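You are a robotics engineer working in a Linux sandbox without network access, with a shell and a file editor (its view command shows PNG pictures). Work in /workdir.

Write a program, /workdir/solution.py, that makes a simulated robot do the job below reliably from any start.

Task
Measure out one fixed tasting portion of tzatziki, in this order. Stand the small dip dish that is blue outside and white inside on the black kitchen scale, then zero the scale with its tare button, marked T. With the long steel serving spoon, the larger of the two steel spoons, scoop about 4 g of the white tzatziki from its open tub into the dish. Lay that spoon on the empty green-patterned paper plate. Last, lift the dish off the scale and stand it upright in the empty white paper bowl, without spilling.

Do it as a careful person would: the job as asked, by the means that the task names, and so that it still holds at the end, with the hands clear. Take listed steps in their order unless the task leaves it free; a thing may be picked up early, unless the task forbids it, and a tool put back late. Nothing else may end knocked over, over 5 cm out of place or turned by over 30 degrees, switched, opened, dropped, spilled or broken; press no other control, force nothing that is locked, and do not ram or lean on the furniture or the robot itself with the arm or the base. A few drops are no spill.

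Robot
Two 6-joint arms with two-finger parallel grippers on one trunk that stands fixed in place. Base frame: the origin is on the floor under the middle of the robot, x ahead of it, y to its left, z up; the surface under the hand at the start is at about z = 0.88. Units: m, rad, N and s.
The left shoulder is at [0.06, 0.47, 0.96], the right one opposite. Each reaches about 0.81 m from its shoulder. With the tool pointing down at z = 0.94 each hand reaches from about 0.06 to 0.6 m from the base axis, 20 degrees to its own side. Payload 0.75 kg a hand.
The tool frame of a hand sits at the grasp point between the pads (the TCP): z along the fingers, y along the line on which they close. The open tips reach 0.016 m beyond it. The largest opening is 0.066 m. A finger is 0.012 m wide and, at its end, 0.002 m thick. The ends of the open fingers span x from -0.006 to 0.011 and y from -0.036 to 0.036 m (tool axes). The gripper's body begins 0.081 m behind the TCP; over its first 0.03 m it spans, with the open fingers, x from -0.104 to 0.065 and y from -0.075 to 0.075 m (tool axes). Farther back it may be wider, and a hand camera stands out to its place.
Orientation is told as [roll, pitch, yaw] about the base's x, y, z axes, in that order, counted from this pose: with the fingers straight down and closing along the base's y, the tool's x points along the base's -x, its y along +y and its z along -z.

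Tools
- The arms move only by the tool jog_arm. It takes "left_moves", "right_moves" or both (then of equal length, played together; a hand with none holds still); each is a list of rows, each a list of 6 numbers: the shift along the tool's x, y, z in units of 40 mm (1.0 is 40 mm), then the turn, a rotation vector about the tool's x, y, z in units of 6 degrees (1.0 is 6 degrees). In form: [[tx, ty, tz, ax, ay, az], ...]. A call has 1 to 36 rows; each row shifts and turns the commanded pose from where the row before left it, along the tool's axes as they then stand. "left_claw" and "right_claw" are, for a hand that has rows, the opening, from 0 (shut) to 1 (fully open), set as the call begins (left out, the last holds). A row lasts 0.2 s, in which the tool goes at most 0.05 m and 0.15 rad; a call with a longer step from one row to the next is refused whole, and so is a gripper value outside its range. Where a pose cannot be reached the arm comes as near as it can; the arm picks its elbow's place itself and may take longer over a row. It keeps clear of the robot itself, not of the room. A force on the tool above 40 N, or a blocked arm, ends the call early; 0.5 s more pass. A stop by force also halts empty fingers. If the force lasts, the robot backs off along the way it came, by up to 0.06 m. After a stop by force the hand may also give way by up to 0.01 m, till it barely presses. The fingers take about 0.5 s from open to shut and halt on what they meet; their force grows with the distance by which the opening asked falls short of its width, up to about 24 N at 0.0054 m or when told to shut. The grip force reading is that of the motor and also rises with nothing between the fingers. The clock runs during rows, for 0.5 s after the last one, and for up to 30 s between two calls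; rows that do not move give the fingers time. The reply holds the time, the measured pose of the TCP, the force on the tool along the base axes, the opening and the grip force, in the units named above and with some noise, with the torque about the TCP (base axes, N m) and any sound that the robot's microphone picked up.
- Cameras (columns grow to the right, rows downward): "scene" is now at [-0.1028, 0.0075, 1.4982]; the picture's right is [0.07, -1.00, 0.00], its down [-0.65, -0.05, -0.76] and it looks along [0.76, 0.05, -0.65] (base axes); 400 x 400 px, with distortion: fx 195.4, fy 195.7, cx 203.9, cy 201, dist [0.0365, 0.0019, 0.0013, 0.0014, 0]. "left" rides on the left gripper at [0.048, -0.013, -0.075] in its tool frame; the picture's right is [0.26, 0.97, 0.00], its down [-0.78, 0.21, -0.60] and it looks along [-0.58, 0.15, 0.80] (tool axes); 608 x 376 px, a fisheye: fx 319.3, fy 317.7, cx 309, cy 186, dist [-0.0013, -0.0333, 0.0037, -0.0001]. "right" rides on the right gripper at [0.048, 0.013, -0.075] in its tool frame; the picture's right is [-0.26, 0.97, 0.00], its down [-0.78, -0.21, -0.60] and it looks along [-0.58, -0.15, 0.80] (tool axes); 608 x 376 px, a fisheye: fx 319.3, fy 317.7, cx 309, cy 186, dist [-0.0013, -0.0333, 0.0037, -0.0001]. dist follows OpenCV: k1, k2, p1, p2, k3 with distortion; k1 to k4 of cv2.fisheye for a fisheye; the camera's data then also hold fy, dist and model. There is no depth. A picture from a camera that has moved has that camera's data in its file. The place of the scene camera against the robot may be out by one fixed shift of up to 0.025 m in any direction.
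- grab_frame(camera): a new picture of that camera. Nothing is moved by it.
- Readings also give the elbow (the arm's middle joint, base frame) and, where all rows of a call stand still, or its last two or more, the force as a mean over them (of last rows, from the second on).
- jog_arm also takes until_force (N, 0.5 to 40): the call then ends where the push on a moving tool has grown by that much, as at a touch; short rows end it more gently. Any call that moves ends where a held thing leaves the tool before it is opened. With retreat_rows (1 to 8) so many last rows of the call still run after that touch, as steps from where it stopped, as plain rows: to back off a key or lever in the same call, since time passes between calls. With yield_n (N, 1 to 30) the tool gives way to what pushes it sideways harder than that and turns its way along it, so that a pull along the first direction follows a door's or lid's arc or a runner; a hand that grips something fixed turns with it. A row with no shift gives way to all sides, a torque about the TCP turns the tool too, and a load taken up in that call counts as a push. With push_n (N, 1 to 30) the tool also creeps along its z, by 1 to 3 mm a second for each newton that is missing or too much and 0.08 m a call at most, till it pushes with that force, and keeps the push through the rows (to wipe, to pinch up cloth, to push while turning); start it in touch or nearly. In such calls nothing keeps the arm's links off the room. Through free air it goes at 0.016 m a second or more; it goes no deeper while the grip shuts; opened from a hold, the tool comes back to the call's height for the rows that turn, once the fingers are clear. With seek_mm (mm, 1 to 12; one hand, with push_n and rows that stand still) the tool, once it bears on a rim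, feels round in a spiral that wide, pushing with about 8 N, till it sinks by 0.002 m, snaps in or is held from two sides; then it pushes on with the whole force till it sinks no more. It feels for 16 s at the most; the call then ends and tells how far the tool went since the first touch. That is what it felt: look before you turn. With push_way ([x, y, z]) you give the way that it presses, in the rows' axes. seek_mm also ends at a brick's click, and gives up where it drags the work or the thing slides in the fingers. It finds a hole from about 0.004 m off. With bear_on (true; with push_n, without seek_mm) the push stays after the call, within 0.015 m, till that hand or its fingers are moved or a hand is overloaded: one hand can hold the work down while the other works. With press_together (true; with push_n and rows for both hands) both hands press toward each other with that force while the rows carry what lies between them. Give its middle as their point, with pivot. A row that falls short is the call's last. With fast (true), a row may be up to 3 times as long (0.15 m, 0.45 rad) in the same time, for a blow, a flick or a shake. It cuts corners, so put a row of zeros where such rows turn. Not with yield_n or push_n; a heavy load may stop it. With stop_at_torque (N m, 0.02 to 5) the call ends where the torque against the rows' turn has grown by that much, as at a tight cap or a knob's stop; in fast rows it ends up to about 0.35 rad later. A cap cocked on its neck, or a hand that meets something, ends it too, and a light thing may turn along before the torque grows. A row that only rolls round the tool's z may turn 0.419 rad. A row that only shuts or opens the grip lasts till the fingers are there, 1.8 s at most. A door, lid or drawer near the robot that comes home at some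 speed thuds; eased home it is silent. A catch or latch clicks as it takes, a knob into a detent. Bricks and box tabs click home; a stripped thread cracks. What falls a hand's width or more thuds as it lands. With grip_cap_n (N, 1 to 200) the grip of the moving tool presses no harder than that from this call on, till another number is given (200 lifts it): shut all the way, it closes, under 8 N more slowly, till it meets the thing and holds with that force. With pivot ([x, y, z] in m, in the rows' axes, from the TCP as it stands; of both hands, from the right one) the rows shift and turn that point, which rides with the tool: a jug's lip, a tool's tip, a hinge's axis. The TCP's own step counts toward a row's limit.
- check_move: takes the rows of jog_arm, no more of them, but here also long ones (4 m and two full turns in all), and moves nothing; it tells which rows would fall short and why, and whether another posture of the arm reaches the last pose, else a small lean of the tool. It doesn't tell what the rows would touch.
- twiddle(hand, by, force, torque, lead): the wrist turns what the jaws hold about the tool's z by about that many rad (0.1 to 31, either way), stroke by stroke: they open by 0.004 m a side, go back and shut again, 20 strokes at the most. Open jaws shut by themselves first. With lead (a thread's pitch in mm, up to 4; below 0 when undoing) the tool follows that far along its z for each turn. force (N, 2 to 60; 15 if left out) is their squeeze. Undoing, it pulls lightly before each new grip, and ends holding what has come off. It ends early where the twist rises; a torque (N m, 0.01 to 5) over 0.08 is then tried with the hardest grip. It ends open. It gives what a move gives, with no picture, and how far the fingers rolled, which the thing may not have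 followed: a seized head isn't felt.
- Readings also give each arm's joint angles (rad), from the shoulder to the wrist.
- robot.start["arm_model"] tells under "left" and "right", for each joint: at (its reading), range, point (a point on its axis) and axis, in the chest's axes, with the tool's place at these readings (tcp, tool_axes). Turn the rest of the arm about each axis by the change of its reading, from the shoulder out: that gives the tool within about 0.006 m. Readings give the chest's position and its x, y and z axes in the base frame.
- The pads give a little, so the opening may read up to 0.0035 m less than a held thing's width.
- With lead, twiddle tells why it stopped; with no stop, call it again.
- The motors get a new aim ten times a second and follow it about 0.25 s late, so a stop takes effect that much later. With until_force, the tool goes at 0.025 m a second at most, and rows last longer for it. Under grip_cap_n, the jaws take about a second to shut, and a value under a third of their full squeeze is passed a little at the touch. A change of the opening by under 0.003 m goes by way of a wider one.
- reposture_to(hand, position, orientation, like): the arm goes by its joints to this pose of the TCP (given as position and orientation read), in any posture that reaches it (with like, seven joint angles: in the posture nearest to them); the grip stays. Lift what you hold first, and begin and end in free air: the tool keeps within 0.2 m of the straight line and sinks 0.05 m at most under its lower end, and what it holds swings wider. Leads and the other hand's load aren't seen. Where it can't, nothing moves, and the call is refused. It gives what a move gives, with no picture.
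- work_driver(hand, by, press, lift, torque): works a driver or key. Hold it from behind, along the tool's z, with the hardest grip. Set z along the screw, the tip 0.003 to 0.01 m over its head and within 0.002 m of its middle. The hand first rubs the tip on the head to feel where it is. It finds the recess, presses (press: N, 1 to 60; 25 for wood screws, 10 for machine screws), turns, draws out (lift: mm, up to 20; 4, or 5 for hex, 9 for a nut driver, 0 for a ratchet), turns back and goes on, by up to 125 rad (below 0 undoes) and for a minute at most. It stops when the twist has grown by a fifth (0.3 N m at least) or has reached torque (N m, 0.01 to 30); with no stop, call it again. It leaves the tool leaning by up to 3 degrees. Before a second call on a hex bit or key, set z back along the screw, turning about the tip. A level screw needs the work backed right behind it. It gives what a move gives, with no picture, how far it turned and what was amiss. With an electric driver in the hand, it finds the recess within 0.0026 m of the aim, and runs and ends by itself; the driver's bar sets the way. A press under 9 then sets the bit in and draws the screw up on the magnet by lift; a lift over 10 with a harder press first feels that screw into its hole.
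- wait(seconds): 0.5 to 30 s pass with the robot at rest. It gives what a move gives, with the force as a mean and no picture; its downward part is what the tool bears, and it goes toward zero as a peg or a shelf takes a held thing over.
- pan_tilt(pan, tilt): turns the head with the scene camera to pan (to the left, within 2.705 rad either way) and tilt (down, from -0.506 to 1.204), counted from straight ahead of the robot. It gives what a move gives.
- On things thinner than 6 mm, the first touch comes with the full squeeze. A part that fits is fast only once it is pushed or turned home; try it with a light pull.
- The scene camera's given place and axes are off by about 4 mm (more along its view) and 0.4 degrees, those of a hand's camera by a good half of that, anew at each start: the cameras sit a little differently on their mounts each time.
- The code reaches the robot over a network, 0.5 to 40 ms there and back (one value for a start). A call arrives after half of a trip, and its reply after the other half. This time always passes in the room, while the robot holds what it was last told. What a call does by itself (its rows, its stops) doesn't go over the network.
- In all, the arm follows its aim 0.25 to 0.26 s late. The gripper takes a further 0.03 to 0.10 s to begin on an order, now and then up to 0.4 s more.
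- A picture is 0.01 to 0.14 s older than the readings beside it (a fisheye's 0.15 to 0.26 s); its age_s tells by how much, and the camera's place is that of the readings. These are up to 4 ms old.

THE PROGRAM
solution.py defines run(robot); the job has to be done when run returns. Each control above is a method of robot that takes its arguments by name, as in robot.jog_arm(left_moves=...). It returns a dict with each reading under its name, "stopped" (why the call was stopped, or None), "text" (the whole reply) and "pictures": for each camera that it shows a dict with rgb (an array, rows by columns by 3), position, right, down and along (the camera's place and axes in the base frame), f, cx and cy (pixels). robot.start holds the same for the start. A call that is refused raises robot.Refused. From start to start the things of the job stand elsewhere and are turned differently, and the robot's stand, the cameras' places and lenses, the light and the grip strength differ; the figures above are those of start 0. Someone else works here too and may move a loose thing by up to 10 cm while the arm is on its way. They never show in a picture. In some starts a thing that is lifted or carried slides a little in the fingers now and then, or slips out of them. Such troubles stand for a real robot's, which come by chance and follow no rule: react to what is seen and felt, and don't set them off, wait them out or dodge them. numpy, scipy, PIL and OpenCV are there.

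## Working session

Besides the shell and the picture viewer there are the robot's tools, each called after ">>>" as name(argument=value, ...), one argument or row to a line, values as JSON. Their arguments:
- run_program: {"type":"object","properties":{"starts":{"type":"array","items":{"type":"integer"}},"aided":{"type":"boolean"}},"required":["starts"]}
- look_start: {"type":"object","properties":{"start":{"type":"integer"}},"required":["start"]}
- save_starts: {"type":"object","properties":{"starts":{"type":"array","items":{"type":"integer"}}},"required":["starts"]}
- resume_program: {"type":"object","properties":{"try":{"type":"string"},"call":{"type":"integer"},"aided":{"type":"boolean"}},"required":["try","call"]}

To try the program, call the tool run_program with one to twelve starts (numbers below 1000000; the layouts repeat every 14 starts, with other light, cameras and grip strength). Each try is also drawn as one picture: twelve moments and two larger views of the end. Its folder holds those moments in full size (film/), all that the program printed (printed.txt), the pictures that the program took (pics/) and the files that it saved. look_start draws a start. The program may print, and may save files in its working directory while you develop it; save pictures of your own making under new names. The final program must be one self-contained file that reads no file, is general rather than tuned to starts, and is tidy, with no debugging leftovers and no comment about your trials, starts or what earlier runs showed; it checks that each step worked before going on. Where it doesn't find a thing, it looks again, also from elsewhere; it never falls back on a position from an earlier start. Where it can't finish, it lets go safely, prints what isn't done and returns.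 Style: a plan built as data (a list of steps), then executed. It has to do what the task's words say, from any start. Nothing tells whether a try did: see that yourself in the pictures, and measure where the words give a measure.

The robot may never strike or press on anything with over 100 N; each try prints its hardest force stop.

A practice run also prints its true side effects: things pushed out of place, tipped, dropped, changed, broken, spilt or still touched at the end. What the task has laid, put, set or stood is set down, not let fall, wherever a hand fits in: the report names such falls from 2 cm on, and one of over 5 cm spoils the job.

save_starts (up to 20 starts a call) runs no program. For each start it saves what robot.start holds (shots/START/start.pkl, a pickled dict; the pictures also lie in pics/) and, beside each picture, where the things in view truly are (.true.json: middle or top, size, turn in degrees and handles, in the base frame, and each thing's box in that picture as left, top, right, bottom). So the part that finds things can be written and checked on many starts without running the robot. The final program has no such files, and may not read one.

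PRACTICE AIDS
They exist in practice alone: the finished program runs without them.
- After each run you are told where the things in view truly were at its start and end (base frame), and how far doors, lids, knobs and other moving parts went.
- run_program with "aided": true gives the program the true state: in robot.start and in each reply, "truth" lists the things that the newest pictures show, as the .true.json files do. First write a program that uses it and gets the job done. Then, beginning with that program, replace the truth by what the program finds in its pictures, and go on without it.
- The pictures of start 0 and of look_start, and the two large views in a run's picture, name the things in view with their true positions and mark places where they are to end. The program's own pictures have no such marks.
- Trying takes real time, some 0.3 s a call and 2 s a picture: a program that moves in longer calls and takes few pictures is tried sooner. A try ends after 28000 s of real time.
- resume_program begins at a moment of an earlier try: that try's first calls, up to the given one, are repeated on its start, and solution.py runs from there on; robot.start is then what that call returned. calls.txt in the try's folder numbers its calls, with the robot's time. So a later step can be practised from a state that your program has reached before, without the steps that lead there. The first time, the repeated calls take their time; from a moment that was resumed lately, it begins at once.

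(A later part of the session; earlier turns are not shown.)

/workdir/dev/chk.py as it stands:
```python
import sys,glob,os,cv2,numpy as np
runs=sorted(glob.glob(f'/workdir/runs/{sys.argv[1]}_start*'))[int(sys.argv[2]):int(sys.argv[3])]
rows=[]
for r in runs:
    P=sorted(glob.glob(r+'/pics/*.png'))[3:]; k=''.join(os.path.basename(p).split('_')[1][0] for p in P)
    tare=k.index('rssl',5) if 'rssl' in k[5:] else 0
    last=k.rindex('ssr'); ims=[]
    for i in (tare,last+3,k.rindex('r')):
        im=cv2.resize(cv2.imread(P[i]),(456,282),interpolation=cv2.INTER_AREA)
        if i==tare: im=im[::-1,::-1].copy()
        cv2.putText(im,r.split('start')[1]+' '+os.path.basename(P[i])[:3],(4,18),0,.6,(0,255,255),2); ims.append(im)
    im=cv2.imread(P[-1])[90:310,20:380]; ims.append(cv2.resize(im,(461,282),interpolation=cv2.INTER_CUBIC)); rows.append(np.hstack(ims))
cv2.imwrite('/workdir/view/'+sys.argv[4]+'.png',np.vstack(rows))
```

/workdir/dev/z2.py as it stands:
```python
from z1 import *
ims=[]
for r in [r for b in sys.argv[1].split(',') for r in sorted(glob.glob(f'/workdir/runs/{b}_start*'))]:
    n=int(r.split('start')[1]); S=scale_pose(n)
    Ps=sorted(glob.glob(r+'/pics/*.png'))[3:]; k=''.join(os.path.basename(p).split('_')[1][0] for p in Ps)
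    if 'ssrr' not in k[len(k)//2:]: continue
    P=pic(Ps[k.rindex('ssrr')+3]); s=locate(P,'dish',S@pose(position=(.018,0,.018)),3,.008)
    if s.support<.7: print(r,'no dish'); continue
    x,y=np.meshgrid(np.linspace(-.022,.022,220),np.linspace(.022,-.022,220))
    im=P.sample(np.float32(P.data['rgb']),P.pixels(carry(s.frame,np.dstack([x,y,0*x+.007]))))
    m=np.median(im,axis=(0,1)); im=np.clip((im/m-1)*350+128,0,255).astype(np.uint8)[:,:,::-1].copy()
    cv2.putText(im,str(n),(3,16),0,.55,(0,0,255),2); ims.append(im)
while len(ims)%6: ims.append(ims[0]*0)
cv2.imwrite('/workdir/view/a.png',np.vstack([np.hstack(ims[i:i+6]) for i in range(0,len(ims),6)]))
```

>>> run_program(
  starts=[212,213,214,215,216,217,218,219,220,221,222,223],
)

```text
start 212: the program ran to its end; ended at 338 s after 291 calls; force stops 0; side effects: none; picture: runs/073_start212/film.png
truly, at the start (base frame, m): dip dish middle [0.287, -0.058, 0.895], turned 33.0 degrees; kitchen scale pan top [0.498, -0.2, 0.898], turned -90.0 degrees; kitchen scale tare button middle [0.394, -0.255, 0.899], slid to -0.0 (shut 0.0, open 0.002); serving spoon middle [0.315, 0.083, 0.89], turned 0.0 degrees; tzatziki tub middle [0.536, 0.029, 0.914], turned 83.0 degrees; paper plate middle [0.383, 0.314, 0.891], turned -82.0 degrees; paper bowl middle [0.31, -0.34, 0.901], turned -90.0 degrees; kitchen scale middle [0.48, -0.2, 0.889], turned -90.0 degrees
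truly, at the end (base frame, m): dip dish middle [0.308, -0.34, 0.897], turned 26.0 degrees; kitchen scale pan top [0.498, -0.2, 0.898], turned -90.0 degrees; serving spoon middle [0.34, 0.294, 0.903], turned 27.0 degrees; tzatziki tub middle [0.536, 0.029, 0.914], turned 83.0 degrees; paper plate middle [0.387, 0.315, 0.891], turned -82.0 degrees; paper bowl middle [0.304, -0.34, 0.901], turned -90.0 degrees; kitchen scale middle [0.48, -0.2, 0.889], turned -90.0 degrees
truly, parts that move: kitchen scale tare button slides from 0 (shut) to 2 (open) mm: -0 at the start, -0 to 2 on the way, -0 at the end

start 213: the program ran to its end; ended at 229 s after 192 calls; force stops 0; side effects: none; picture: runs/073_start213/film.png
truly, at the start (base frame, m): dip dish middle [0.268, 0.035, 0.895], turned -114.0 degrees; kitchen scale pan top [0.498, -0.1, 0.898], turned -90.0 degrees; kitchen scale tare button middle [0.394, -0.155, 0.899], slid to -0.0 (shut 0.0, open 0.002); serving spoon middle [0.315, 0.183, 0.89], turned 0.0 degrees; tzatziki tub middle [0.51, 0.067, 0.914], turned -167.0 degrees; paper plate middle [0.396, 0.373, 0.891], turned -178.0 degrees; paper bowl middle [0.31, -0.24, 0.901], turned -90.0 degrees; kitchen scale middle [0.48, -0.1, 0.889], turned -90.0 degrees
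truly, at the end (base frame, m): dip dish middle [0.315, -0.236, 0.897], turned -131.0 degrees; kitchen scale pan top [0.498, -0.1, 0.898], turned -90.0 degrees; kitchen scale tare button middle [0.394, -0.155, 0.899], slid to -0.0 (shut 0.0, open 0.002); serving spoon middle [0.363, 0.357, 0.903], turned 32.0 degrees; tzatziki tub middle [0.51, 0.067, 0.914], turned -167.0 degrees; paper plate middle [0.401, 0.376, 0.891], turned -178.0 degrees; paper bowl middle [0.313, -0.24, 0.901], turned -89.0 degrees; kitchen scale middle [0.48, -0.1, 0.889], turned -90.0 degrees
truly, parts that move: kitchen scale tare button slides from 0 (shut) to 2 (open) mm: -0 at the start, -0 to 2 on the way, -0 at the end

start 214: the program ran to its end; ended at 232 s after 202 calls; force stops 0; side effects: none; picture: runs/073_start214/film.png
truly, at the start (base frame, m): dip dish middle [0.265, -0.018, 0.895], turned -133.0 degrees; kitchen scale pan top [0.498, -0.15, 0.898], turned -90.0 degrees; kitchen scale tare button middle [0.394, -0.205, 0.899], slid to -0.0 (shut 0.0, open 0.002); serving spoon middle [0.315, 0.133, 0.89], turned 0.0 degrees; tzatziki tub middle [0.535, 0.073, 0.914], turned 0.0 degrees; paper plate middle [0.36, 0.418, 0.891], turned -116.0 degrees; paper bowl middle [0.31, -0.29, 0.901], turned -90.0 degrees; kitchen scale middle [0.48, -0.15, 0.889], turned -90.0 degrees
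truly, at the end (base frame, m): dip dish middle [0.312, -0.289, 0.897], turned -137.0 degrees; kitchen scale pan top [0.498, -0.15, 0.898], turned -90.0 degrees; kitchen scale tare button middle [0.394, -0.205, 0.899], slid to -0.0 (shut 0.0, open 0.002); serving spoon middle [0.337, 0.397, 0.903], turned 40.0 degrees; tzatziki tub middle [0.535, 0.073, 0.914], turned 0.0 degrees; paper plate middle [0.368, 0.424, 0.891], turned -116.0 degrees; paper bowl middle [0.31, -0.291, 0.901], turned -90.0 degrees; kitchen scale middle [0.48, -0.15, 0.889], turned -90.0 degrees
truly, parts that move: kitchen scale tare button slides from 0 (shut) to 2 (open) mm: -0 at the start, -0 to 2 on the way, -0 at the end

start 215: the program ran to its end; ended at 221 s after 184 calls; force stops 0; side effects: none; picture: runs/073_start215/film.png
truly, at the start (base frame, m): dip dish middle [0.288, -0.125, 0.895], turned 168.0 degrees; kitchen scale pan top [0.498, -0.15, 0.898], turned -90.0 degrees; kitchen scale tare button middle [0.394, -0.205, 0.899], slid to -0.0 (shut 0.0, open 0.002); serving spoon middle [0.315, 0.133, 0.89], turned 0.0 degrees; tzatziki tub middle [0.552, 0.069, 0.914], turned -179.0 degrees; paper plate middle [0.366, 0.341, 0.891], turned -87.0 degrees; paper bowl middle [0.31, -0.29, 0.901], turned -90.0 degrees; kitchen scale middle [0.48, -0.15, 0.889], turned -90.0 degrees; tzatziki tub lid middle [0.7, 0.1, 0.885], turned -90.0 degrees
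truly, at the end (base frame, m): dip dish middle [0.308, -0.287, 0.897], turned 168.0 degrees; kitchen scale pan top [0.498, -0.15, 0.898], turned -90.0 degrees; kitchen scale tare button middle [0.394, -0.205, 0.899], slid to -0.0 (shut 0.0, open 0.002); serving spoon middle [0.338, 0.326, 0.903], turned 32.0 degrees; tzatziki tub middle [0.552, 0.069, 0.914], turned -179.0 degrees; paper plate middle [0.374, 0.346, 0.891], turned -87.0 degrees; paper bowl middle [0.304, -0.288, 0.901], turned -88.0 degrees; kitchen scale middle [0.48, -0.15, 0.889], turned -90.0 degrees
truly, parts that move: kitchen scale tare button slides from 0 (shut) to 2 (open) mm: -0 at the start, -0 to 2 on the way, -0 at the end

start 216: the program ran to its end; ended at 229 s after 190 calls; force stops 0; side effects: none; picture: runs/073_start216/film.png
truly, at the start (base frame, m): dip dish middle [0.284, -0.179, 0.895], turned 81.0 degrees; kitchen scale pan top [0.498, -0.2, 0.898], turned -90.0 degrees; kitchen scale tare button middle [0.394, -0.255, 0.899], slid to -0.0 (shut 0.0, open 0.002); serving spoon middle [0.315, 0.083, 0.89], turned 0.0 degrees; tzatziki tub middle [0.559, -0.001, 0.914], turned 76.0 degrees; paper plate middle [0.352, 0.306, 0.891], turned -4.0 degrees; paper bowl middle [0.31, -0.34, 0.901], turned -90.0 degrees; kitchen scale middle [0.48, -0.2, 0.889], turned -90.0 degrees
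truly, at the end (base frame, m): dip dish middle [0.359, -0.367, 0.897], turned 85.0 degrees; kitchen scale pan top [0.498, -0.2, 0.898], turned -90.0 degrees; serving spoon middle [0.304, 0.278, 0.903], turned 28.0 degrees; tzatziki tub middle [0.559, -0.001, 0.914], turned 76.0 degrees; paper plate middle [0.341, 0.3, 0.891], turned -6.0 degrees; paper bowl middle [0.356, -0.368, 0.901], turned -91.0 degrees; kitchen scale middle [0.48, -0.2, 0.889], turned -90.0 degrees
truly, parts that move: kitchen scale tare button slides from 0 (shut) to 2 (open) mm: -0 at the start, -0 to 2 on the way, -0 at the end

start 217: the program ran to its end; ended at 316 s after 271 calls; force stops 0; side effects: none; picture: runs/073_start217/film.png
truly, at the start (base frame, m): dip dish middle [0.28, -0.113, 0.895], turned -45.0 degrees; kitchen scale pan top [0.498, -0.2, 0.898], turned -90.0 degrees; kitchen scale tare button middle [0.394, -0.255, 0.899], slid to -0.0 (shut 0.0, open 0.002); serving spoon middle [0.315, 0.083, 0.89], turned 0.0 degrees; tzatziki tub middle [0.525, 0.02, 0.914], turned 0.0 degrees; paper plate middle [0.352, 0.29, 0.891], turned 162.0 degrees; paper bowl middle [0.31, -0.34, 0.901], turned -90.0 degrees; kitchen scale middle [0.48, -0.2, 0.889], turned -90.0 degrees; tzatziki tub lid middle [0.7, 0.05, 0.885], turned -90.0 degrees
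truly, at the end (base frame, m): dip dish middle [0.315, -0.337, 0.897], turned -55.0 degrees; kitchen scale pan top [0.498, -0.2, 0.898], turned -90.0 degrees; serving spoon middle [0.321, 0.274, 0.903], turned 30.0 degrees; tzatziki tub middle [0.525, 0.02, 0.914], turned 0.0 degrees; paper plate middle [0.359, 0.294, 0.891], turned 161.0 degrees; paper bowl middle [0.31, -0.339, 0.901], turned -88.0 degrees; kitchen scale middle [0.48, -0.2, 0.889], turned -90.0 degrees
truly, parts that move: kitchen scale tare button slides from 0 (shut) to 2 (open) mm: -0 at the start, -0 to 1 on the way, -0 at the end

start 218: the program ran to its end; ended at 233 s after 192 calls; force stops 0; side effects: none; picture: runs/073_start218/film.png
truly, at the start (base frame, m): dip dish middle [0.264, -0.086, 0.895], turned 157.0 degrees; kitchen scale pan top [0.498, -0.2, 0.898], turned -90.0 degrees; kitchen scale tare button middle [0.394, -0.255, 0.899], slid to -0.0 (shut 0.0, open 0.002); serving spoon middle [0.315, 0.083, 0.89], turned 0.0 degrees; tzatziki tub middle [0.48, 0.0, 0.914], turned -90.0 degrees; paper plate middle [0.352, 0.34, 0.891], turned 63.0 degrees; paper bowl middle [0.31, -0.34, 0.901], turned -90.0 degrees; kitchen scale middle [0.48, -0.2, 0.889], turned -90.0 degrees
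truly, at the end (base frame, m): dip dish middle [0.313, -0.335, 0.897], turned 150.0 degrees; kitchen scale pan top [0.498, -0.2, 0.898], turned -90.0 degrees; serving spoon middle [0.325, 0.325, 0.903], turned 31.0 degrees; tzatziki tub middle [0.48, 0.0, 0.914], turned -90.0 degrees; paper plate middle [0.361, 0.346, 0.891], turned 63.0 degrees; paper bowl middle [0.31, -0.337, 0.901], turned -88.0 degrees; kitchen scale middle [0.48, -0.2, 0.889], turned -90.0 degrees
truly, parts that move: kitchen scale tare button slides from 0 (shut) to 2 (open) mm: -0 at the start, -0 to 2 on the way, -0 at the end

start 219: the program ran to its end; ended at 227 s after 194 calls; force stops 0; side effects: none; picture: runs/073_start219/film.png
truly, at the start (base frame, m): dip dish middle [0.324, -0.083, 0.895], turned 135.0 degrees; kitchen scale pan top [0.548, -0.15, 0.898], turned -90.0 degrees; kitchen scale tare button middle [0.444, -0.205, 0.899], slid to -0.0 (shut 0.0, open 0.002); serving spoon middle [0.365, 0.133, 0.89], turned 0.0 degrees; tzatziki tub middle [0.592, 0.086, 0.914], turned -34.0 degrees; paper plate middle [0.389, 0.366, 0.891], turned -97.0 degrees; paper bowl middle [0.36, -0.29, 0.901], turned -90.0 degrees; kitchen scale middle [0.53, -0.15, 0.889], turned -90.0 degrees
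truly, at the end (base frame, m): dip dish middle [0.356, -0.286, 0.897], turned 140.0 degrees; kitchen scale pan top [0.548, -0.15, 0.898], turned -90.0 degrees; serving spoon middle [0.359, 0.347, 0.903], turned 29.0 degrees; tzatziki tub middle [0.592, 0.086, 0.914], turned -34.0 degrees; paper plate middle [0.394, 0.368, 0.891], turned -98.0 degrees; paper bowl middle [0.352, -0.289, 0.901], turned -90.0 degrees; kitchen scale middle [0.53, -0.15, 0.889], turned -90.0 degrees
truly, parts that move: kitchen scale tare button slides from 0 (shut) to 2 (open) mm: -0 at the start, -0 to 2 on the way, -0 at the end

start 220: the program ran to its end; ended at 231 s after 196 calls; force stops 0; side effects: none; picture: runs/073_start220/film.png
truly, at the start (base frame, m): dip dish middle [0.438, -0.074, 0.895], turned 104.0 degrees; kitchen scale pan top [0.648, -0.2, 0.898], turned -90.0 degrees; kitchen scale tare button middle [0.544, -0.255, 0.899], slid to -0.0 (shut 0.0, open 0.002); serving spoon middle [0.465, 0.083, 0.89], turned 0.0 degrees; tzatziki tub middle [0.63, 0.0, 0.914], turned -90.0 degrees; paper plate middle [0.501, 0.346, 0.891], turned -44.0 degrees; paper bowl middle [0.46, -0.34, 0.901], turned -90.0 degrees; kitchen scale middle [0.63, -0.2, 0.889], turned -90.0 degrees
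truly, at the end (base frame, m): dip dish middle [0.462, -0.333, 0.897], turned 107.0 degrees; kitchen scale pan top [0.648, -0.2, 0.898], turned -90.0 degrees; serving spoon middle [0.469, 0.328, 0.903], turned 30.0 degrees; tzatziki tub middle [0.63, 0.0, 0.914], turned -90.0 degrees; paper plate middle [0.509, 0.351, 0.891], turned -43.0 degrees; paper bowl middle [0.454, -0.336, 0.901], turned -87.0 degrees
truly, parts that move: kitchen scale tare button slides from 0 (shut) to 2 (open) mm: -0 at the start, -0 to 2 on the way, -0 at the end

start 221: the program ran to its end; ended at 319 s after 268 calls; force stops 0; side effects: none; picture: runs/073_start221/film.png
truly, at the start (base frame, m): dip dish middle [0.283, -0.212, 0.895], turned 88.0 degrees; kitchen scale pan top [0.498, -0.25, 0.898], turned -90.0 degrees; kitchen scale tare button middle [0.394, -0.305, 0.899], slid to -0.0 (shut 0.0, open 0.002); serving spoon middle [0.315, 0.033, 0.89], turned 0.0 degrees; tzatziki tub middle [0.559, -0.077, 0.914], turned 178.0 degrees; paper plate middle [0.37, 0.277, 0.891], turned 18.0 degrees; paper bowl middle [0.31, -0.39, 0.901], turned -90.0 degrees; kitchen scale middle [0.48, -0.25, 0.889], turned -90.0 degrees; tzatziki tub lid middle [0.7, 0.0, 0.885], turned -90.0 degrees
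truly, at the end (base frame, m): dip dish middle [0.342, -0.42, 0.897], turned 75.0 degrees; kitchen scale pan top [0.498, -0.25, 0.898], turned -90.0 degrees; serving spoon middle [0.336, 0.256, 0.903], turned 30.0 degrees; tzatziki tub middle [0.559, -0.076, 0.914], turned 178.0 degrees; paper plate middle [0.373, 0.277, 0.891], turned 17.0 degrees; paper bowl middle [0.337, -0.417, 0.901], turned -88.0 degrees; kitchen scale middle [0.48, -0.25, 0.889], turned -90.0 degrees
truly, parts that move: kitchen scale tare button slides from 0 (shut) to 2 (open) mm: -0 at the start, -0 to 2 on the way, -0 at the end

start 222: the program ran to its end; ended at 218 s after 187 calls; force stops 0; side effects: none; picture: runs/073_start222/film.png
truly, at the start (base frame, m): dip dish middle [0.276, -0.058, 0.895], turned -100.0 degrees; kitchen scale pan top [0.498, -0.1, 0.898], turned -90.0 degrees; kitchen scale tare button middle [0.394, -0.155, 0.899], slid to -0.0 (shut 0.0, open 0.002); serving spoon middle [0.315, 0.183, 0.89], turned 0.0 degrees; tzatziki tub middle [0.525, 0.141, 0.914], turned -98.0 degrees; paper plate middle [0.381, 0.395, 0.891], turned -5.0 degrees; paper bowl middle [0.31, -0.24, 0.901], turned -90.0 degrees; kitchen scale middle [0.48, -0.1, 0.889], turned -90.0 degrees; tzatziki tub lid middle [0.7, 0.15, 0.885], turned -90.0 degrees
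truly, at the end (base frame, m): dip dish middle [0.306, -0.271, 0.897], turned -99.0 degrees; kitchen scale pan top [0.498, -0.1, 0.898], turned -90.0 degrees; kitchen scale tare button middle [0.394, -0.155, 0.899], slid to -0.0 (shut 0.0, open 0.002); serving spoon middle [0.352, 0.378, 0.903], turned 36.0 degrees; tzatziki tub middle [0.525, 0.141, 0.914], turned -98.0 degrees; paper plate middle [0.387, 0.4, 0.891], turned -5.0 degrees; paper bowl middle [0.302, -0.271, 0.901], turned -90.0 degrees; kitchen scale middle [0.48, -0.1, 0.889], turned -90.0 degrees
truly, parts that move: kitchen scale tare button slides from 0 (shut) to 2 (open) mm: -0 at the start, -0 to 2 on the way, -0 at the end

start 223: the program ran to its end; ended at 232 s after 198 calls; force stops 0; side effects: none; picture: runs/073_start223/film.png
truly, at the start (base frame, m): dip dish middle [0.311, -0.085, 0.895], turned -84.0 degrees; kitchen scale pan top [0.498, -0.15, 0.898], turned -90.0 degrees; kitchen scale tare button middle [0.394, -0.205, 0.899], slid to -0.0 (shut 0.0, open 0.002); serving spoon middle [0.315, 0.133, 0.89], turned 0.0 degrees; tzatziki tub middle [0.522, 0.028, 0.914], turned 81.0 degrees; paper plate middle [0.415, 0.321, 0.891], turned -90.0 degrees; paper bowl middle [0.31, -0.29, 0.901], turned -90.0 degrees; kitchen scale middle [0.48, -0.15, 0.889], turned -90.0 degrees; tzatziki tub lid middle [0.7, 0.1, 0.885], turned -90.0 degrees
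truly, at the end (base frame, m): dip dish middle [0.309, -0.286, 0.897], turned -80.0 degrees; kitchen scale pan top [0.498, -0.15, 0.898], turned -90.0 degrees; kitchen scale tare button middle [0.394, -0.205, 0.899], slid to -0.0 (shut 0.0, open 0.002); serving spoon middle [0.386, 0.304, 0.903], turned 29.0 degrees; tzatziki tub middle [0.522, 0.028, 0.914], turned 81.0 degrees; paper plate middle [0.422, 0.324, 0.891], turned -91.0 degrees; paper bowl middle [0.304, -0.287, 0.901], turned -87.0 degrees; kitchen scale middle [0.48, -0.15, 0.889], turned -90.0 degrees
truly, parts that move: kitchen scale tare button slides from 0 (shut) to 2 (open) mm: -0 at the start, -0 to 2 on the way, -0 at the end
```

```bash
cd /workdir/dev; for d in ../runs/073_start*; do echo "$(basename $d): $(cat $d/printed.txt | cut -c1-150 | tr '\n' '|')"; done; python3 z1.py 073; sed -i 's/np.linspace(-.022,.022,220),np.linspace(.022,-.022,220)/np.linspace(-.024,.032,280),np.linspace(.034,-.022,280)/' z2.py; python3 z2.py 073; cp ../view/a.png ../view/d.png; python3 chk.py 073 0 4 a; python3 chk.py 073 4 8 b; python3 chk.py 073 8 12 c; cmp ../solution.py ../runs/073_start212/solution.py && echo same
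```

```text
073_start212: 
073_start213: 
073_start214: 
073_start215: 
073_start216: 
073_start217: 
073_start218: 
073_start219: 
073_start220: 
073_start221: 
073_start222: 
073_start223: 
073_start212 0 0 0 0 0 0 0 0 0 0 0 0 0 0 0 0 0 0 0 0 0 2 2 2 2 2 2 2 2 4 4 4 4 4
073_start213 0 0 0 0 0 0 0 0 0 0 0 0 2 3 3 3 3 3
073_start214 0 0 0 0 0 0 0 0 0 0 0 2 2 4 4 4 4 4
073_start215 0 0 0 0 0 0 0 0 0 0 2 2 2 4 4 4 4 4
073_start216 0 0 0 0 0 0 0 0 0 0 2 2 2 4 4 4 4 4
073_start217 0 0 0 0 0 0 0 0 0 0 0 0 0 0 0 0 0 0 3 3 3 3 5 5 5 5 5 5 5
073_start218 0 0 0 0 0 0 0 0 0 0 3 3 4 4 4 4 4
073_start219 0 0 0 0 0 0 0 0 0 0 0 0 2 0 2 4 4 4 4 4
073_start220 0 0 0 0 0 0 0 0 0 0 0 0 0 2 3 3 3 3 3
073_start221 0 0 0 0 0 0 0 0 0 0 0 0 2 2 2 2 2 2 2 2 2 3 4 4 4 4
073_start222 0 0 0 0 0 0 0 0 0 0 2 2 2 3 4 3 3 3
073_start223 0 0 0 0 0 0 0 0 0 0 0 0 0 0 0 3 4 5 5 5 5
same
```

View /workdir/view/d.png

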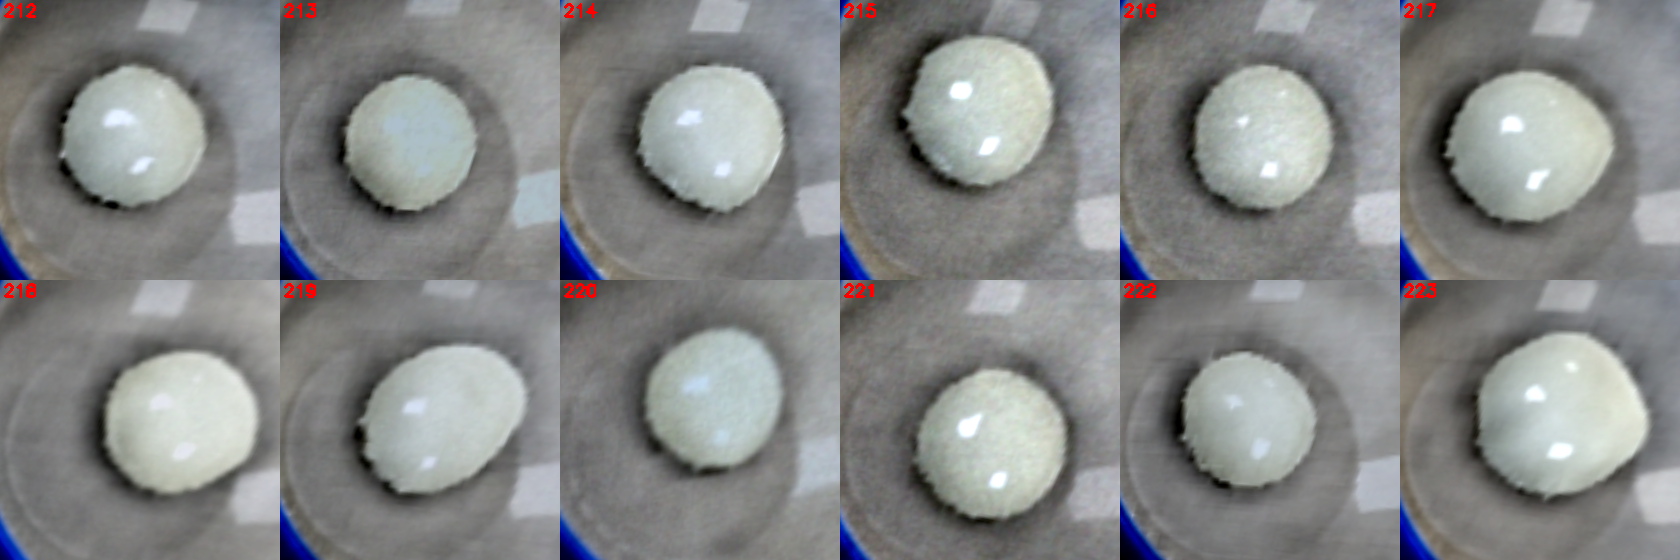

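View /workdir/view/a.png

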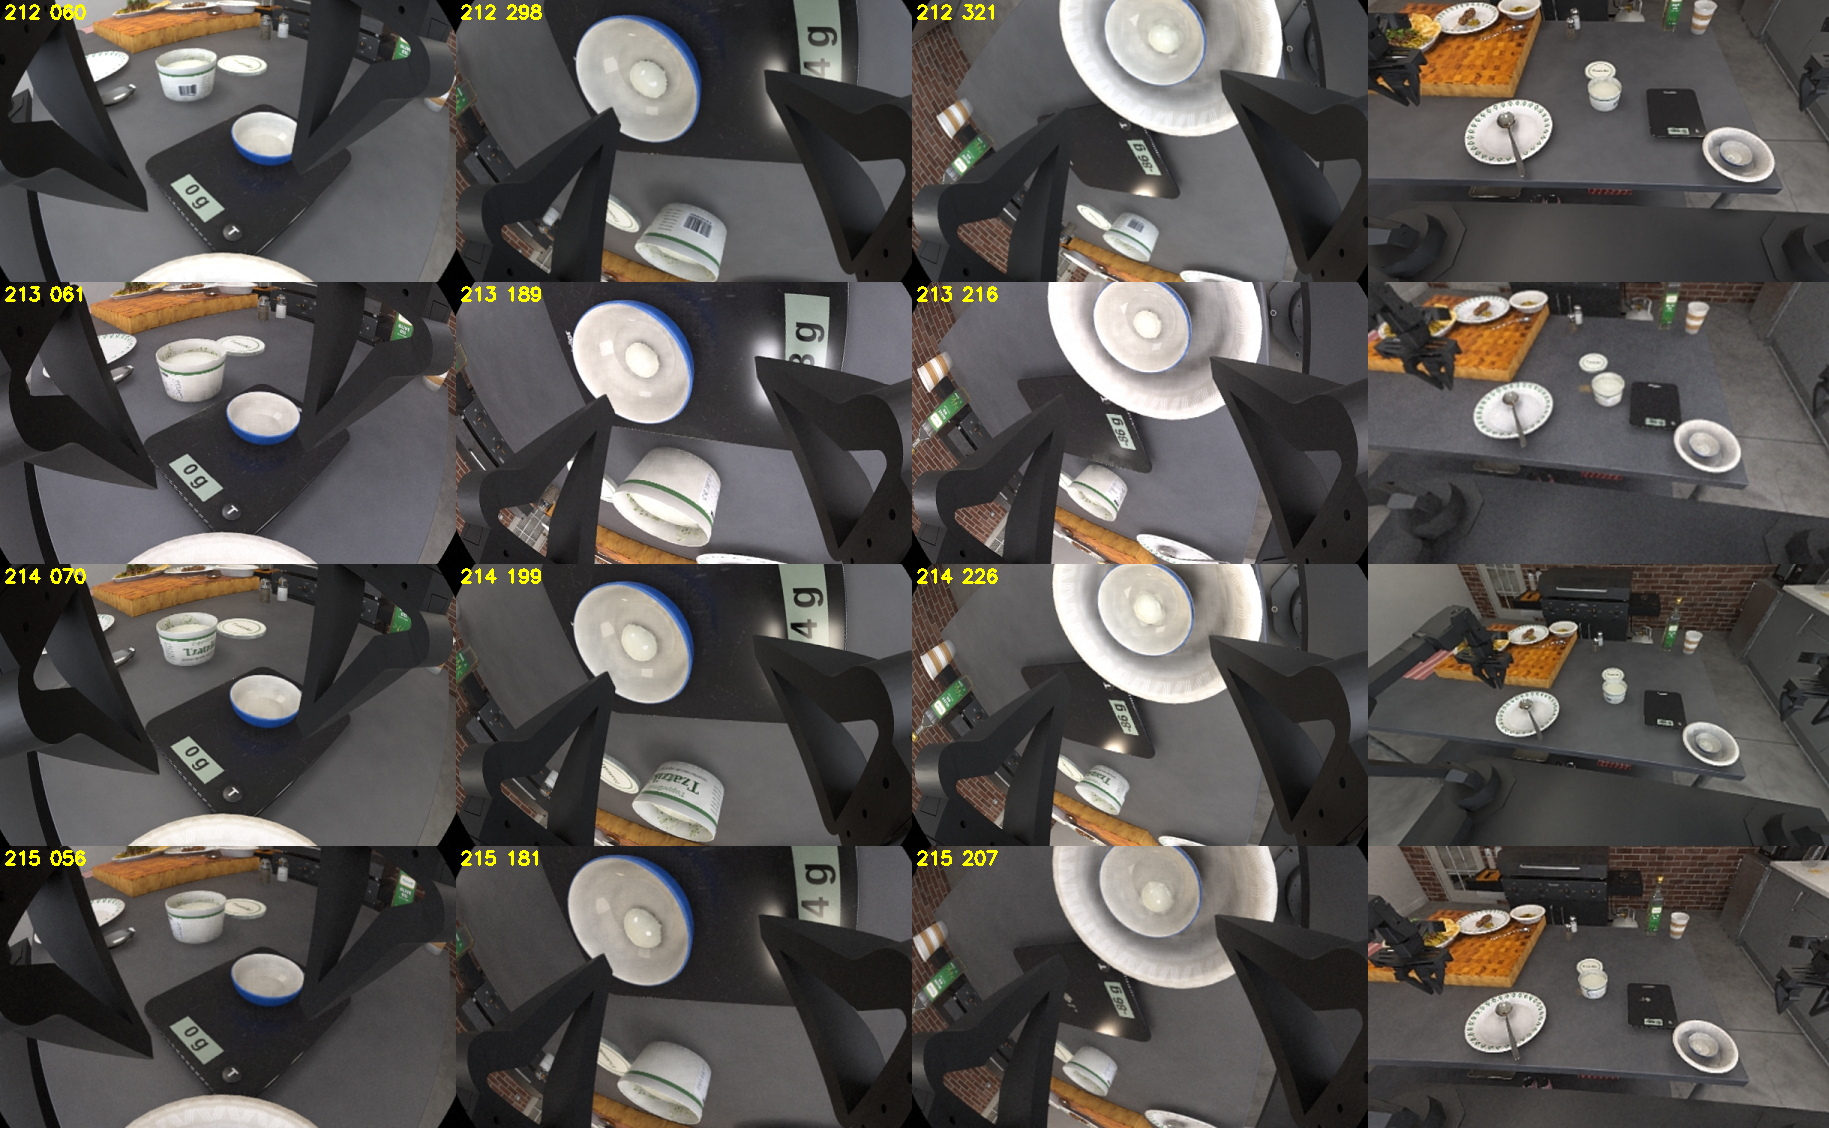

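View /workdir/view/b.png

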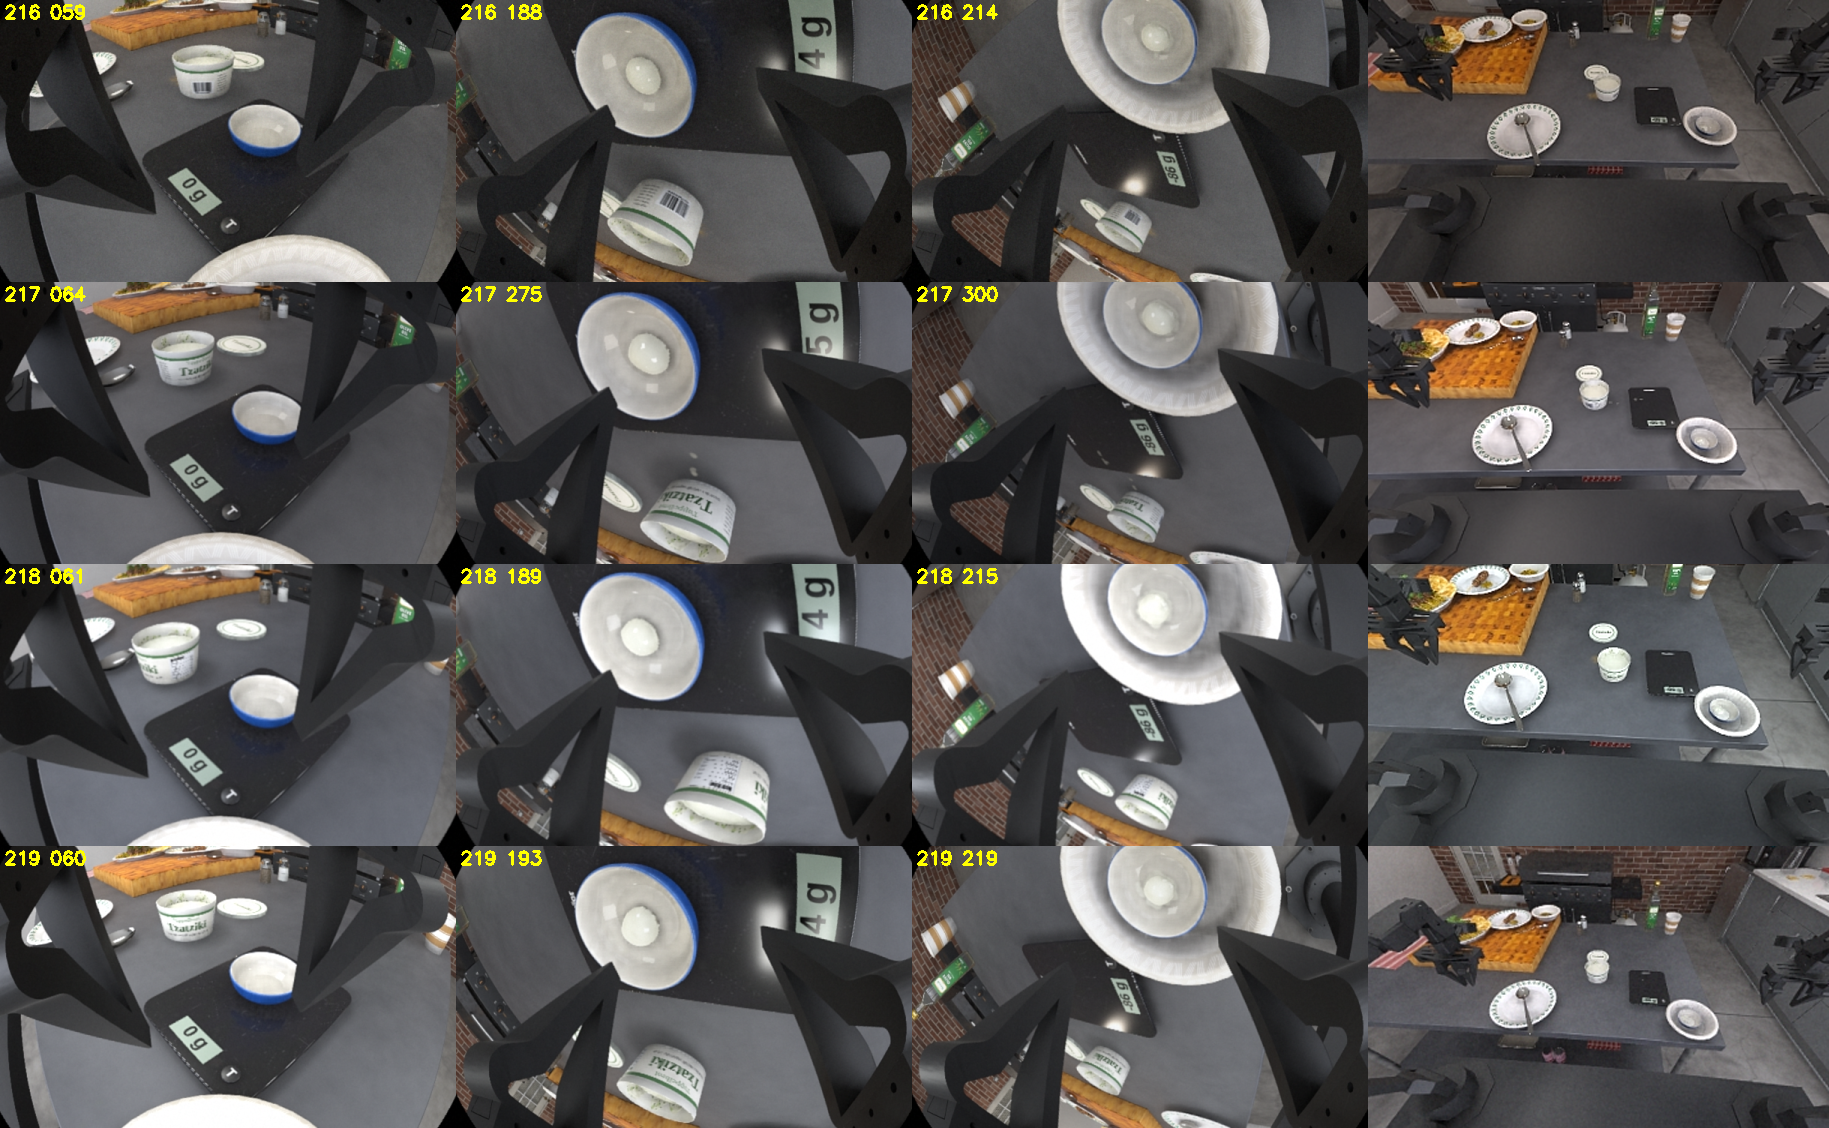

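View /workdir/view/c.png

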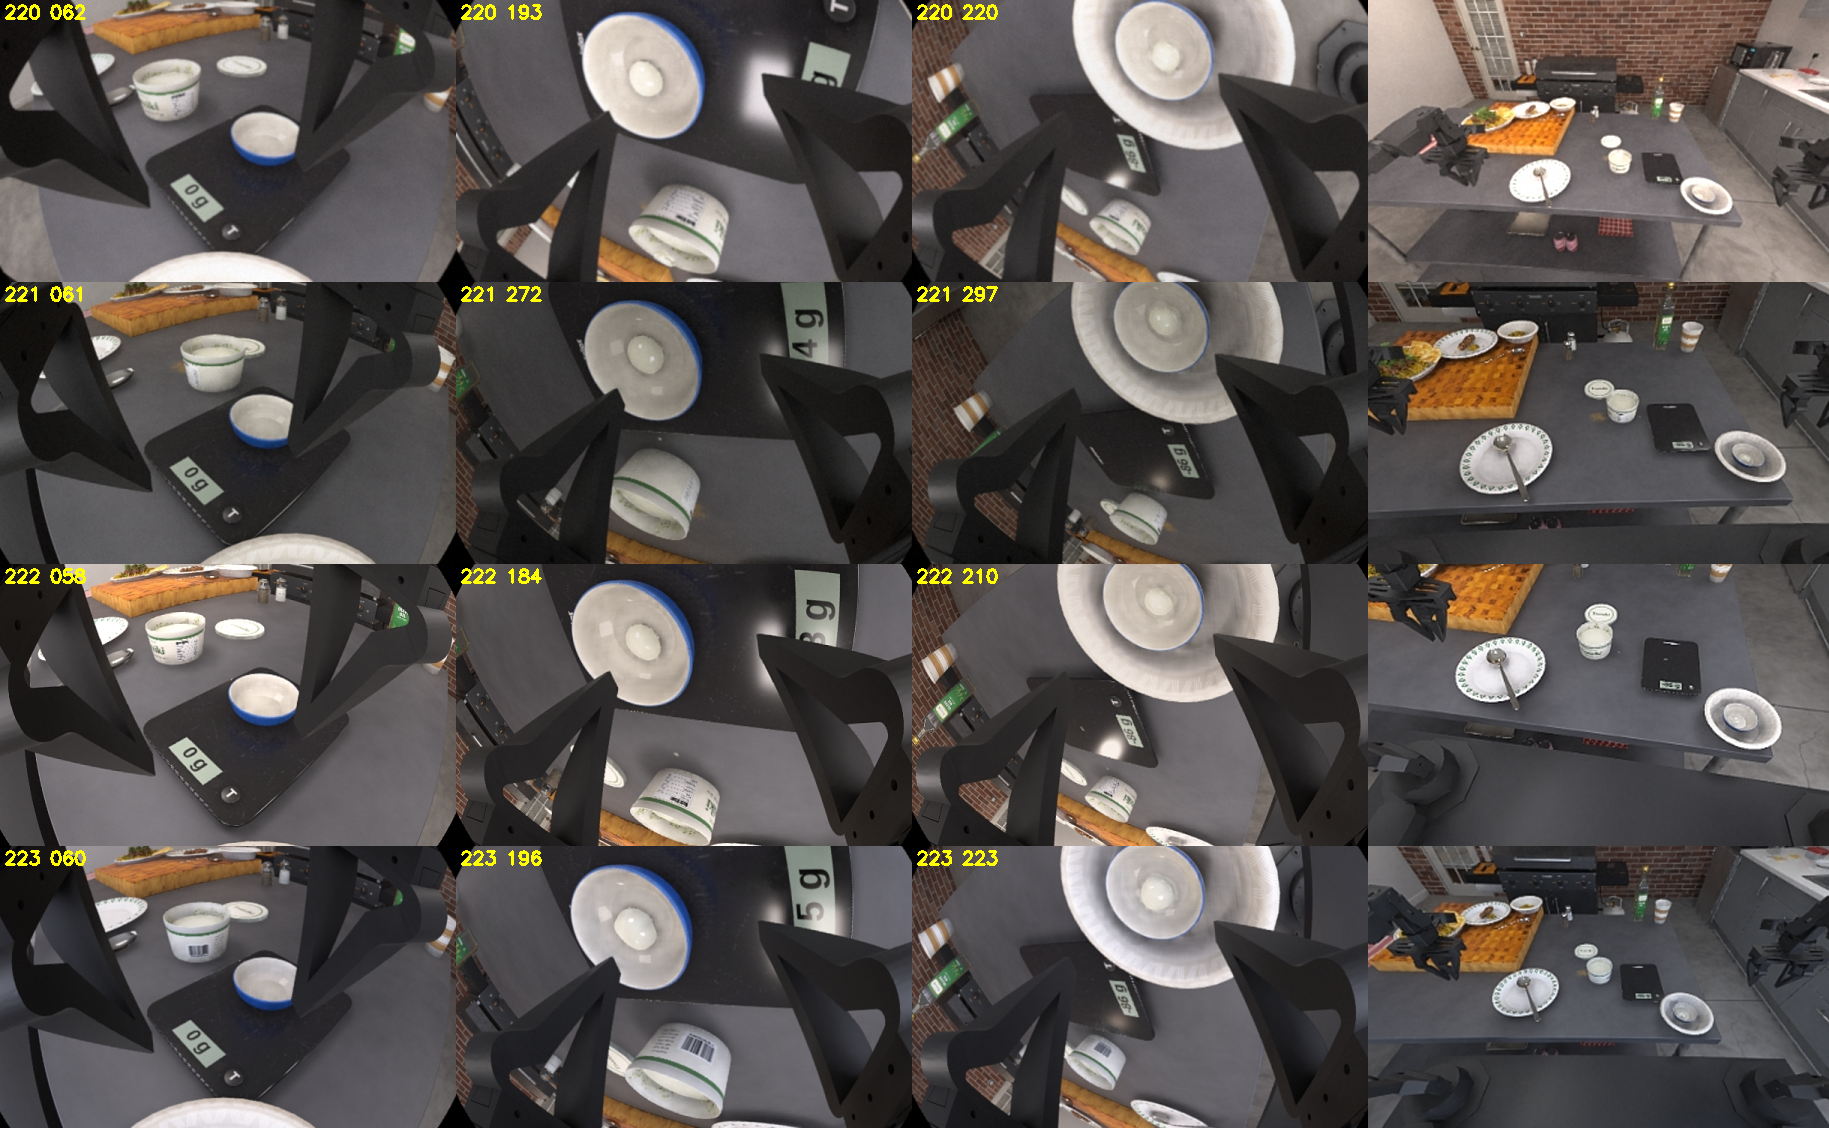

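```bash
cd /workdir; wc -l solution.py; md5sum solution.py; ls; grep -n -i -E "truth|debug|start 0|open\(|imwrite|np\.save|pickle|TODO" solution.py; sed -n 1,60p solution.py; tail -80 solution.py
```

```text
1587 solution.py
ff8e2e37823de32c1e79088e1f8484b0  solution.py
__pycache__
dev
pics
runs
shots
solution.py
start0
view
"""Measures out a tasting portion of tzatziki on a kitchen scale.

The things are found by matching their outlines in the cameras' pictures. One filter keeps their poses together with
the errors of the arms' readings, so that every picture also tells where the hands truly are. The right hand moves the
dish, presses the tare button and reads the display; the left hand works the spoon. The steps are listed in PLAN.
"""
import itertools

import cv2
import numpy as np

HANDS = ("left", "right")
TABLE = 0.88
UP = np.array([0.0, 0.0, 1.0])


class Trouble(Exception):
    """A step did not work."""


# ---------------------------------------------------------------- poses (4 x 4 matrices)

def unit(v):
    return v / (np.linalg.norm(v, axis=-1, keepdims=True) + 1e-12)


def turn(vector):
    return cv2.Rodrigues(np.array(vector, float))[0]


def about(axis, degrees):
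    return turn(np.eye(3)["xyz".index(axis)] * np.radians(degrees))


def pose(rotation=np.eye(3), position=(0, 0, 0)):
    matrix = np.eye(4)
    matrix[:3, :3], matrix[:3, 3] = rotation, position
    return matrix


def pose_of_axes(axes, position):
    u, _, v = np.linalg.svd(np.array(axes, float).T)
    return pose(u @ v, position)


def inverse(frame):
    return pose(frame[:3, :3].T, -frame[:3, :3].T @ frame[:3, 3])


def carry(frame, points):
    return np.asarray(points) @ frame[:3, :3].T + frame[:3, 3]


def shifted(frame, shift):
    return pose(frame[:3, :3], frame[:3, 3] + shift)


def nudged(frame, twist):
    """The frame turned about its own origin by twist[:3] and shifted by twist[3:]."""
    return pose(turn(twist[:3]) @ frame[:3, :3], frame[:3, 3] + twist[3:])
                self.body.wait(1)
            grams = self.weigh()
            if grams > wanted + 1:
                print(f"The dish holds {grams} g instead of {wanted} g.")
            if self.is_enough(grams, wanted):
                return
            if self.load in (None, "spent"):
                self.scoop(next(depths, 0.017))
            if self.load == "fresh":
                self.drain()
            self.pour(grams, wanted)
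        raise Trouble(f"the dish holds less than {wanted} g")

    def empty_spoon(self):
        if not self.load or not self.world.parent["spoon"]:
            return
        yaw = self.go_over("tub", (LEVEL, 52), 0.025, 0.085)
        halfway = self.tip_over("tub", yaw, 35, 0.012, 0.08)
        self.move_tip(halfway, self.tip_over("tub", yaw, self.steepest("tub", yaw, 60), 0.003, 0.072))
        self.body.wait(5)
        self.move_tip(halfway, self.tip_over("tub", yaw, LEVEL, 0.025, 0.09))
        self.load = None

    # ---- when something goes wrong

    def recover(self):
        """Notes what has left the fingers, stands a held dish back, and takes the free hands away."""
        body, world = self.body, self.world
        body.wait(1)
        for name in HELD_WIDTH:
            if world.parent.get(name) and not self.grips(world.parent[name], name):
                world.stand(name, world.pose(name), TABLE, 0.01)
                world.stand(name, world.pose(name), self.floor_of(name), 0.01)
        if world.parent.get("dish"):
            self.carry_dish(self.lifted_from["dish"])
            self.set_dish_down(self.lifted_from["dish"])
        for hand in self.free_hands():
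            if world.position(hand)[2] < TABLE + 0.08:
                body.set_claw(hand, max(0.4, min(1, world.opening[hand] / FULL_OPENING)))
                body.move(hand, world.pose(hand) @ pose(position=(0, 0, -0.05)), speed=0.05)
        self.rest()

    def attempt(self, title, action, *arguments, tries=5):
        """Does a step, anew if it goes wrong; tells whether it worked."""
        for _ in range(tries):
            try:
                action(self, *arguments)
                return True
            except Trouble as trouble:
                print(f"Trying to {title}: {trouble}.")
            if action is not Job.recover:
                self.attempt("free the hands", Job.recover, tries=2)
        return False


PLAN = [
    ("find the things", Job.survey),
    ("stand the dish on the scale", Job.move_dish, "scale"),
    ("zero the scale", Job.tare),
    ("scoop 4 g of tzatziki into the dish", Job.measure_out, 4),
    ("give what is left on the spoon back to the tub", Job.empty_spoon),
    ("lay the spoon on the plate", Job.lay_spoon),
    ("stand the dish in the bowl", Job.move_dish, "bowl"),
    ("take the hands away", Job.rest),
]
GIVING_UP = [
    ("give what is left on the spoon back to the tub", Job.empty_spoon),
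    ("put the spoon back", Job.put_spoon_back),
    ("take the hands away", Job.rest),
]


def run(robot):
    job = Job(robot)
    for number, step in enumerate(PLAN):
        if not job.attempt(*step):
            for last_step in GIVING_UP:
                job.attempt(*last_step, tries=2)
            print("Not done: " + "; ".join(title for title, *_ in PLAN[number:]) + ".")
            return
```

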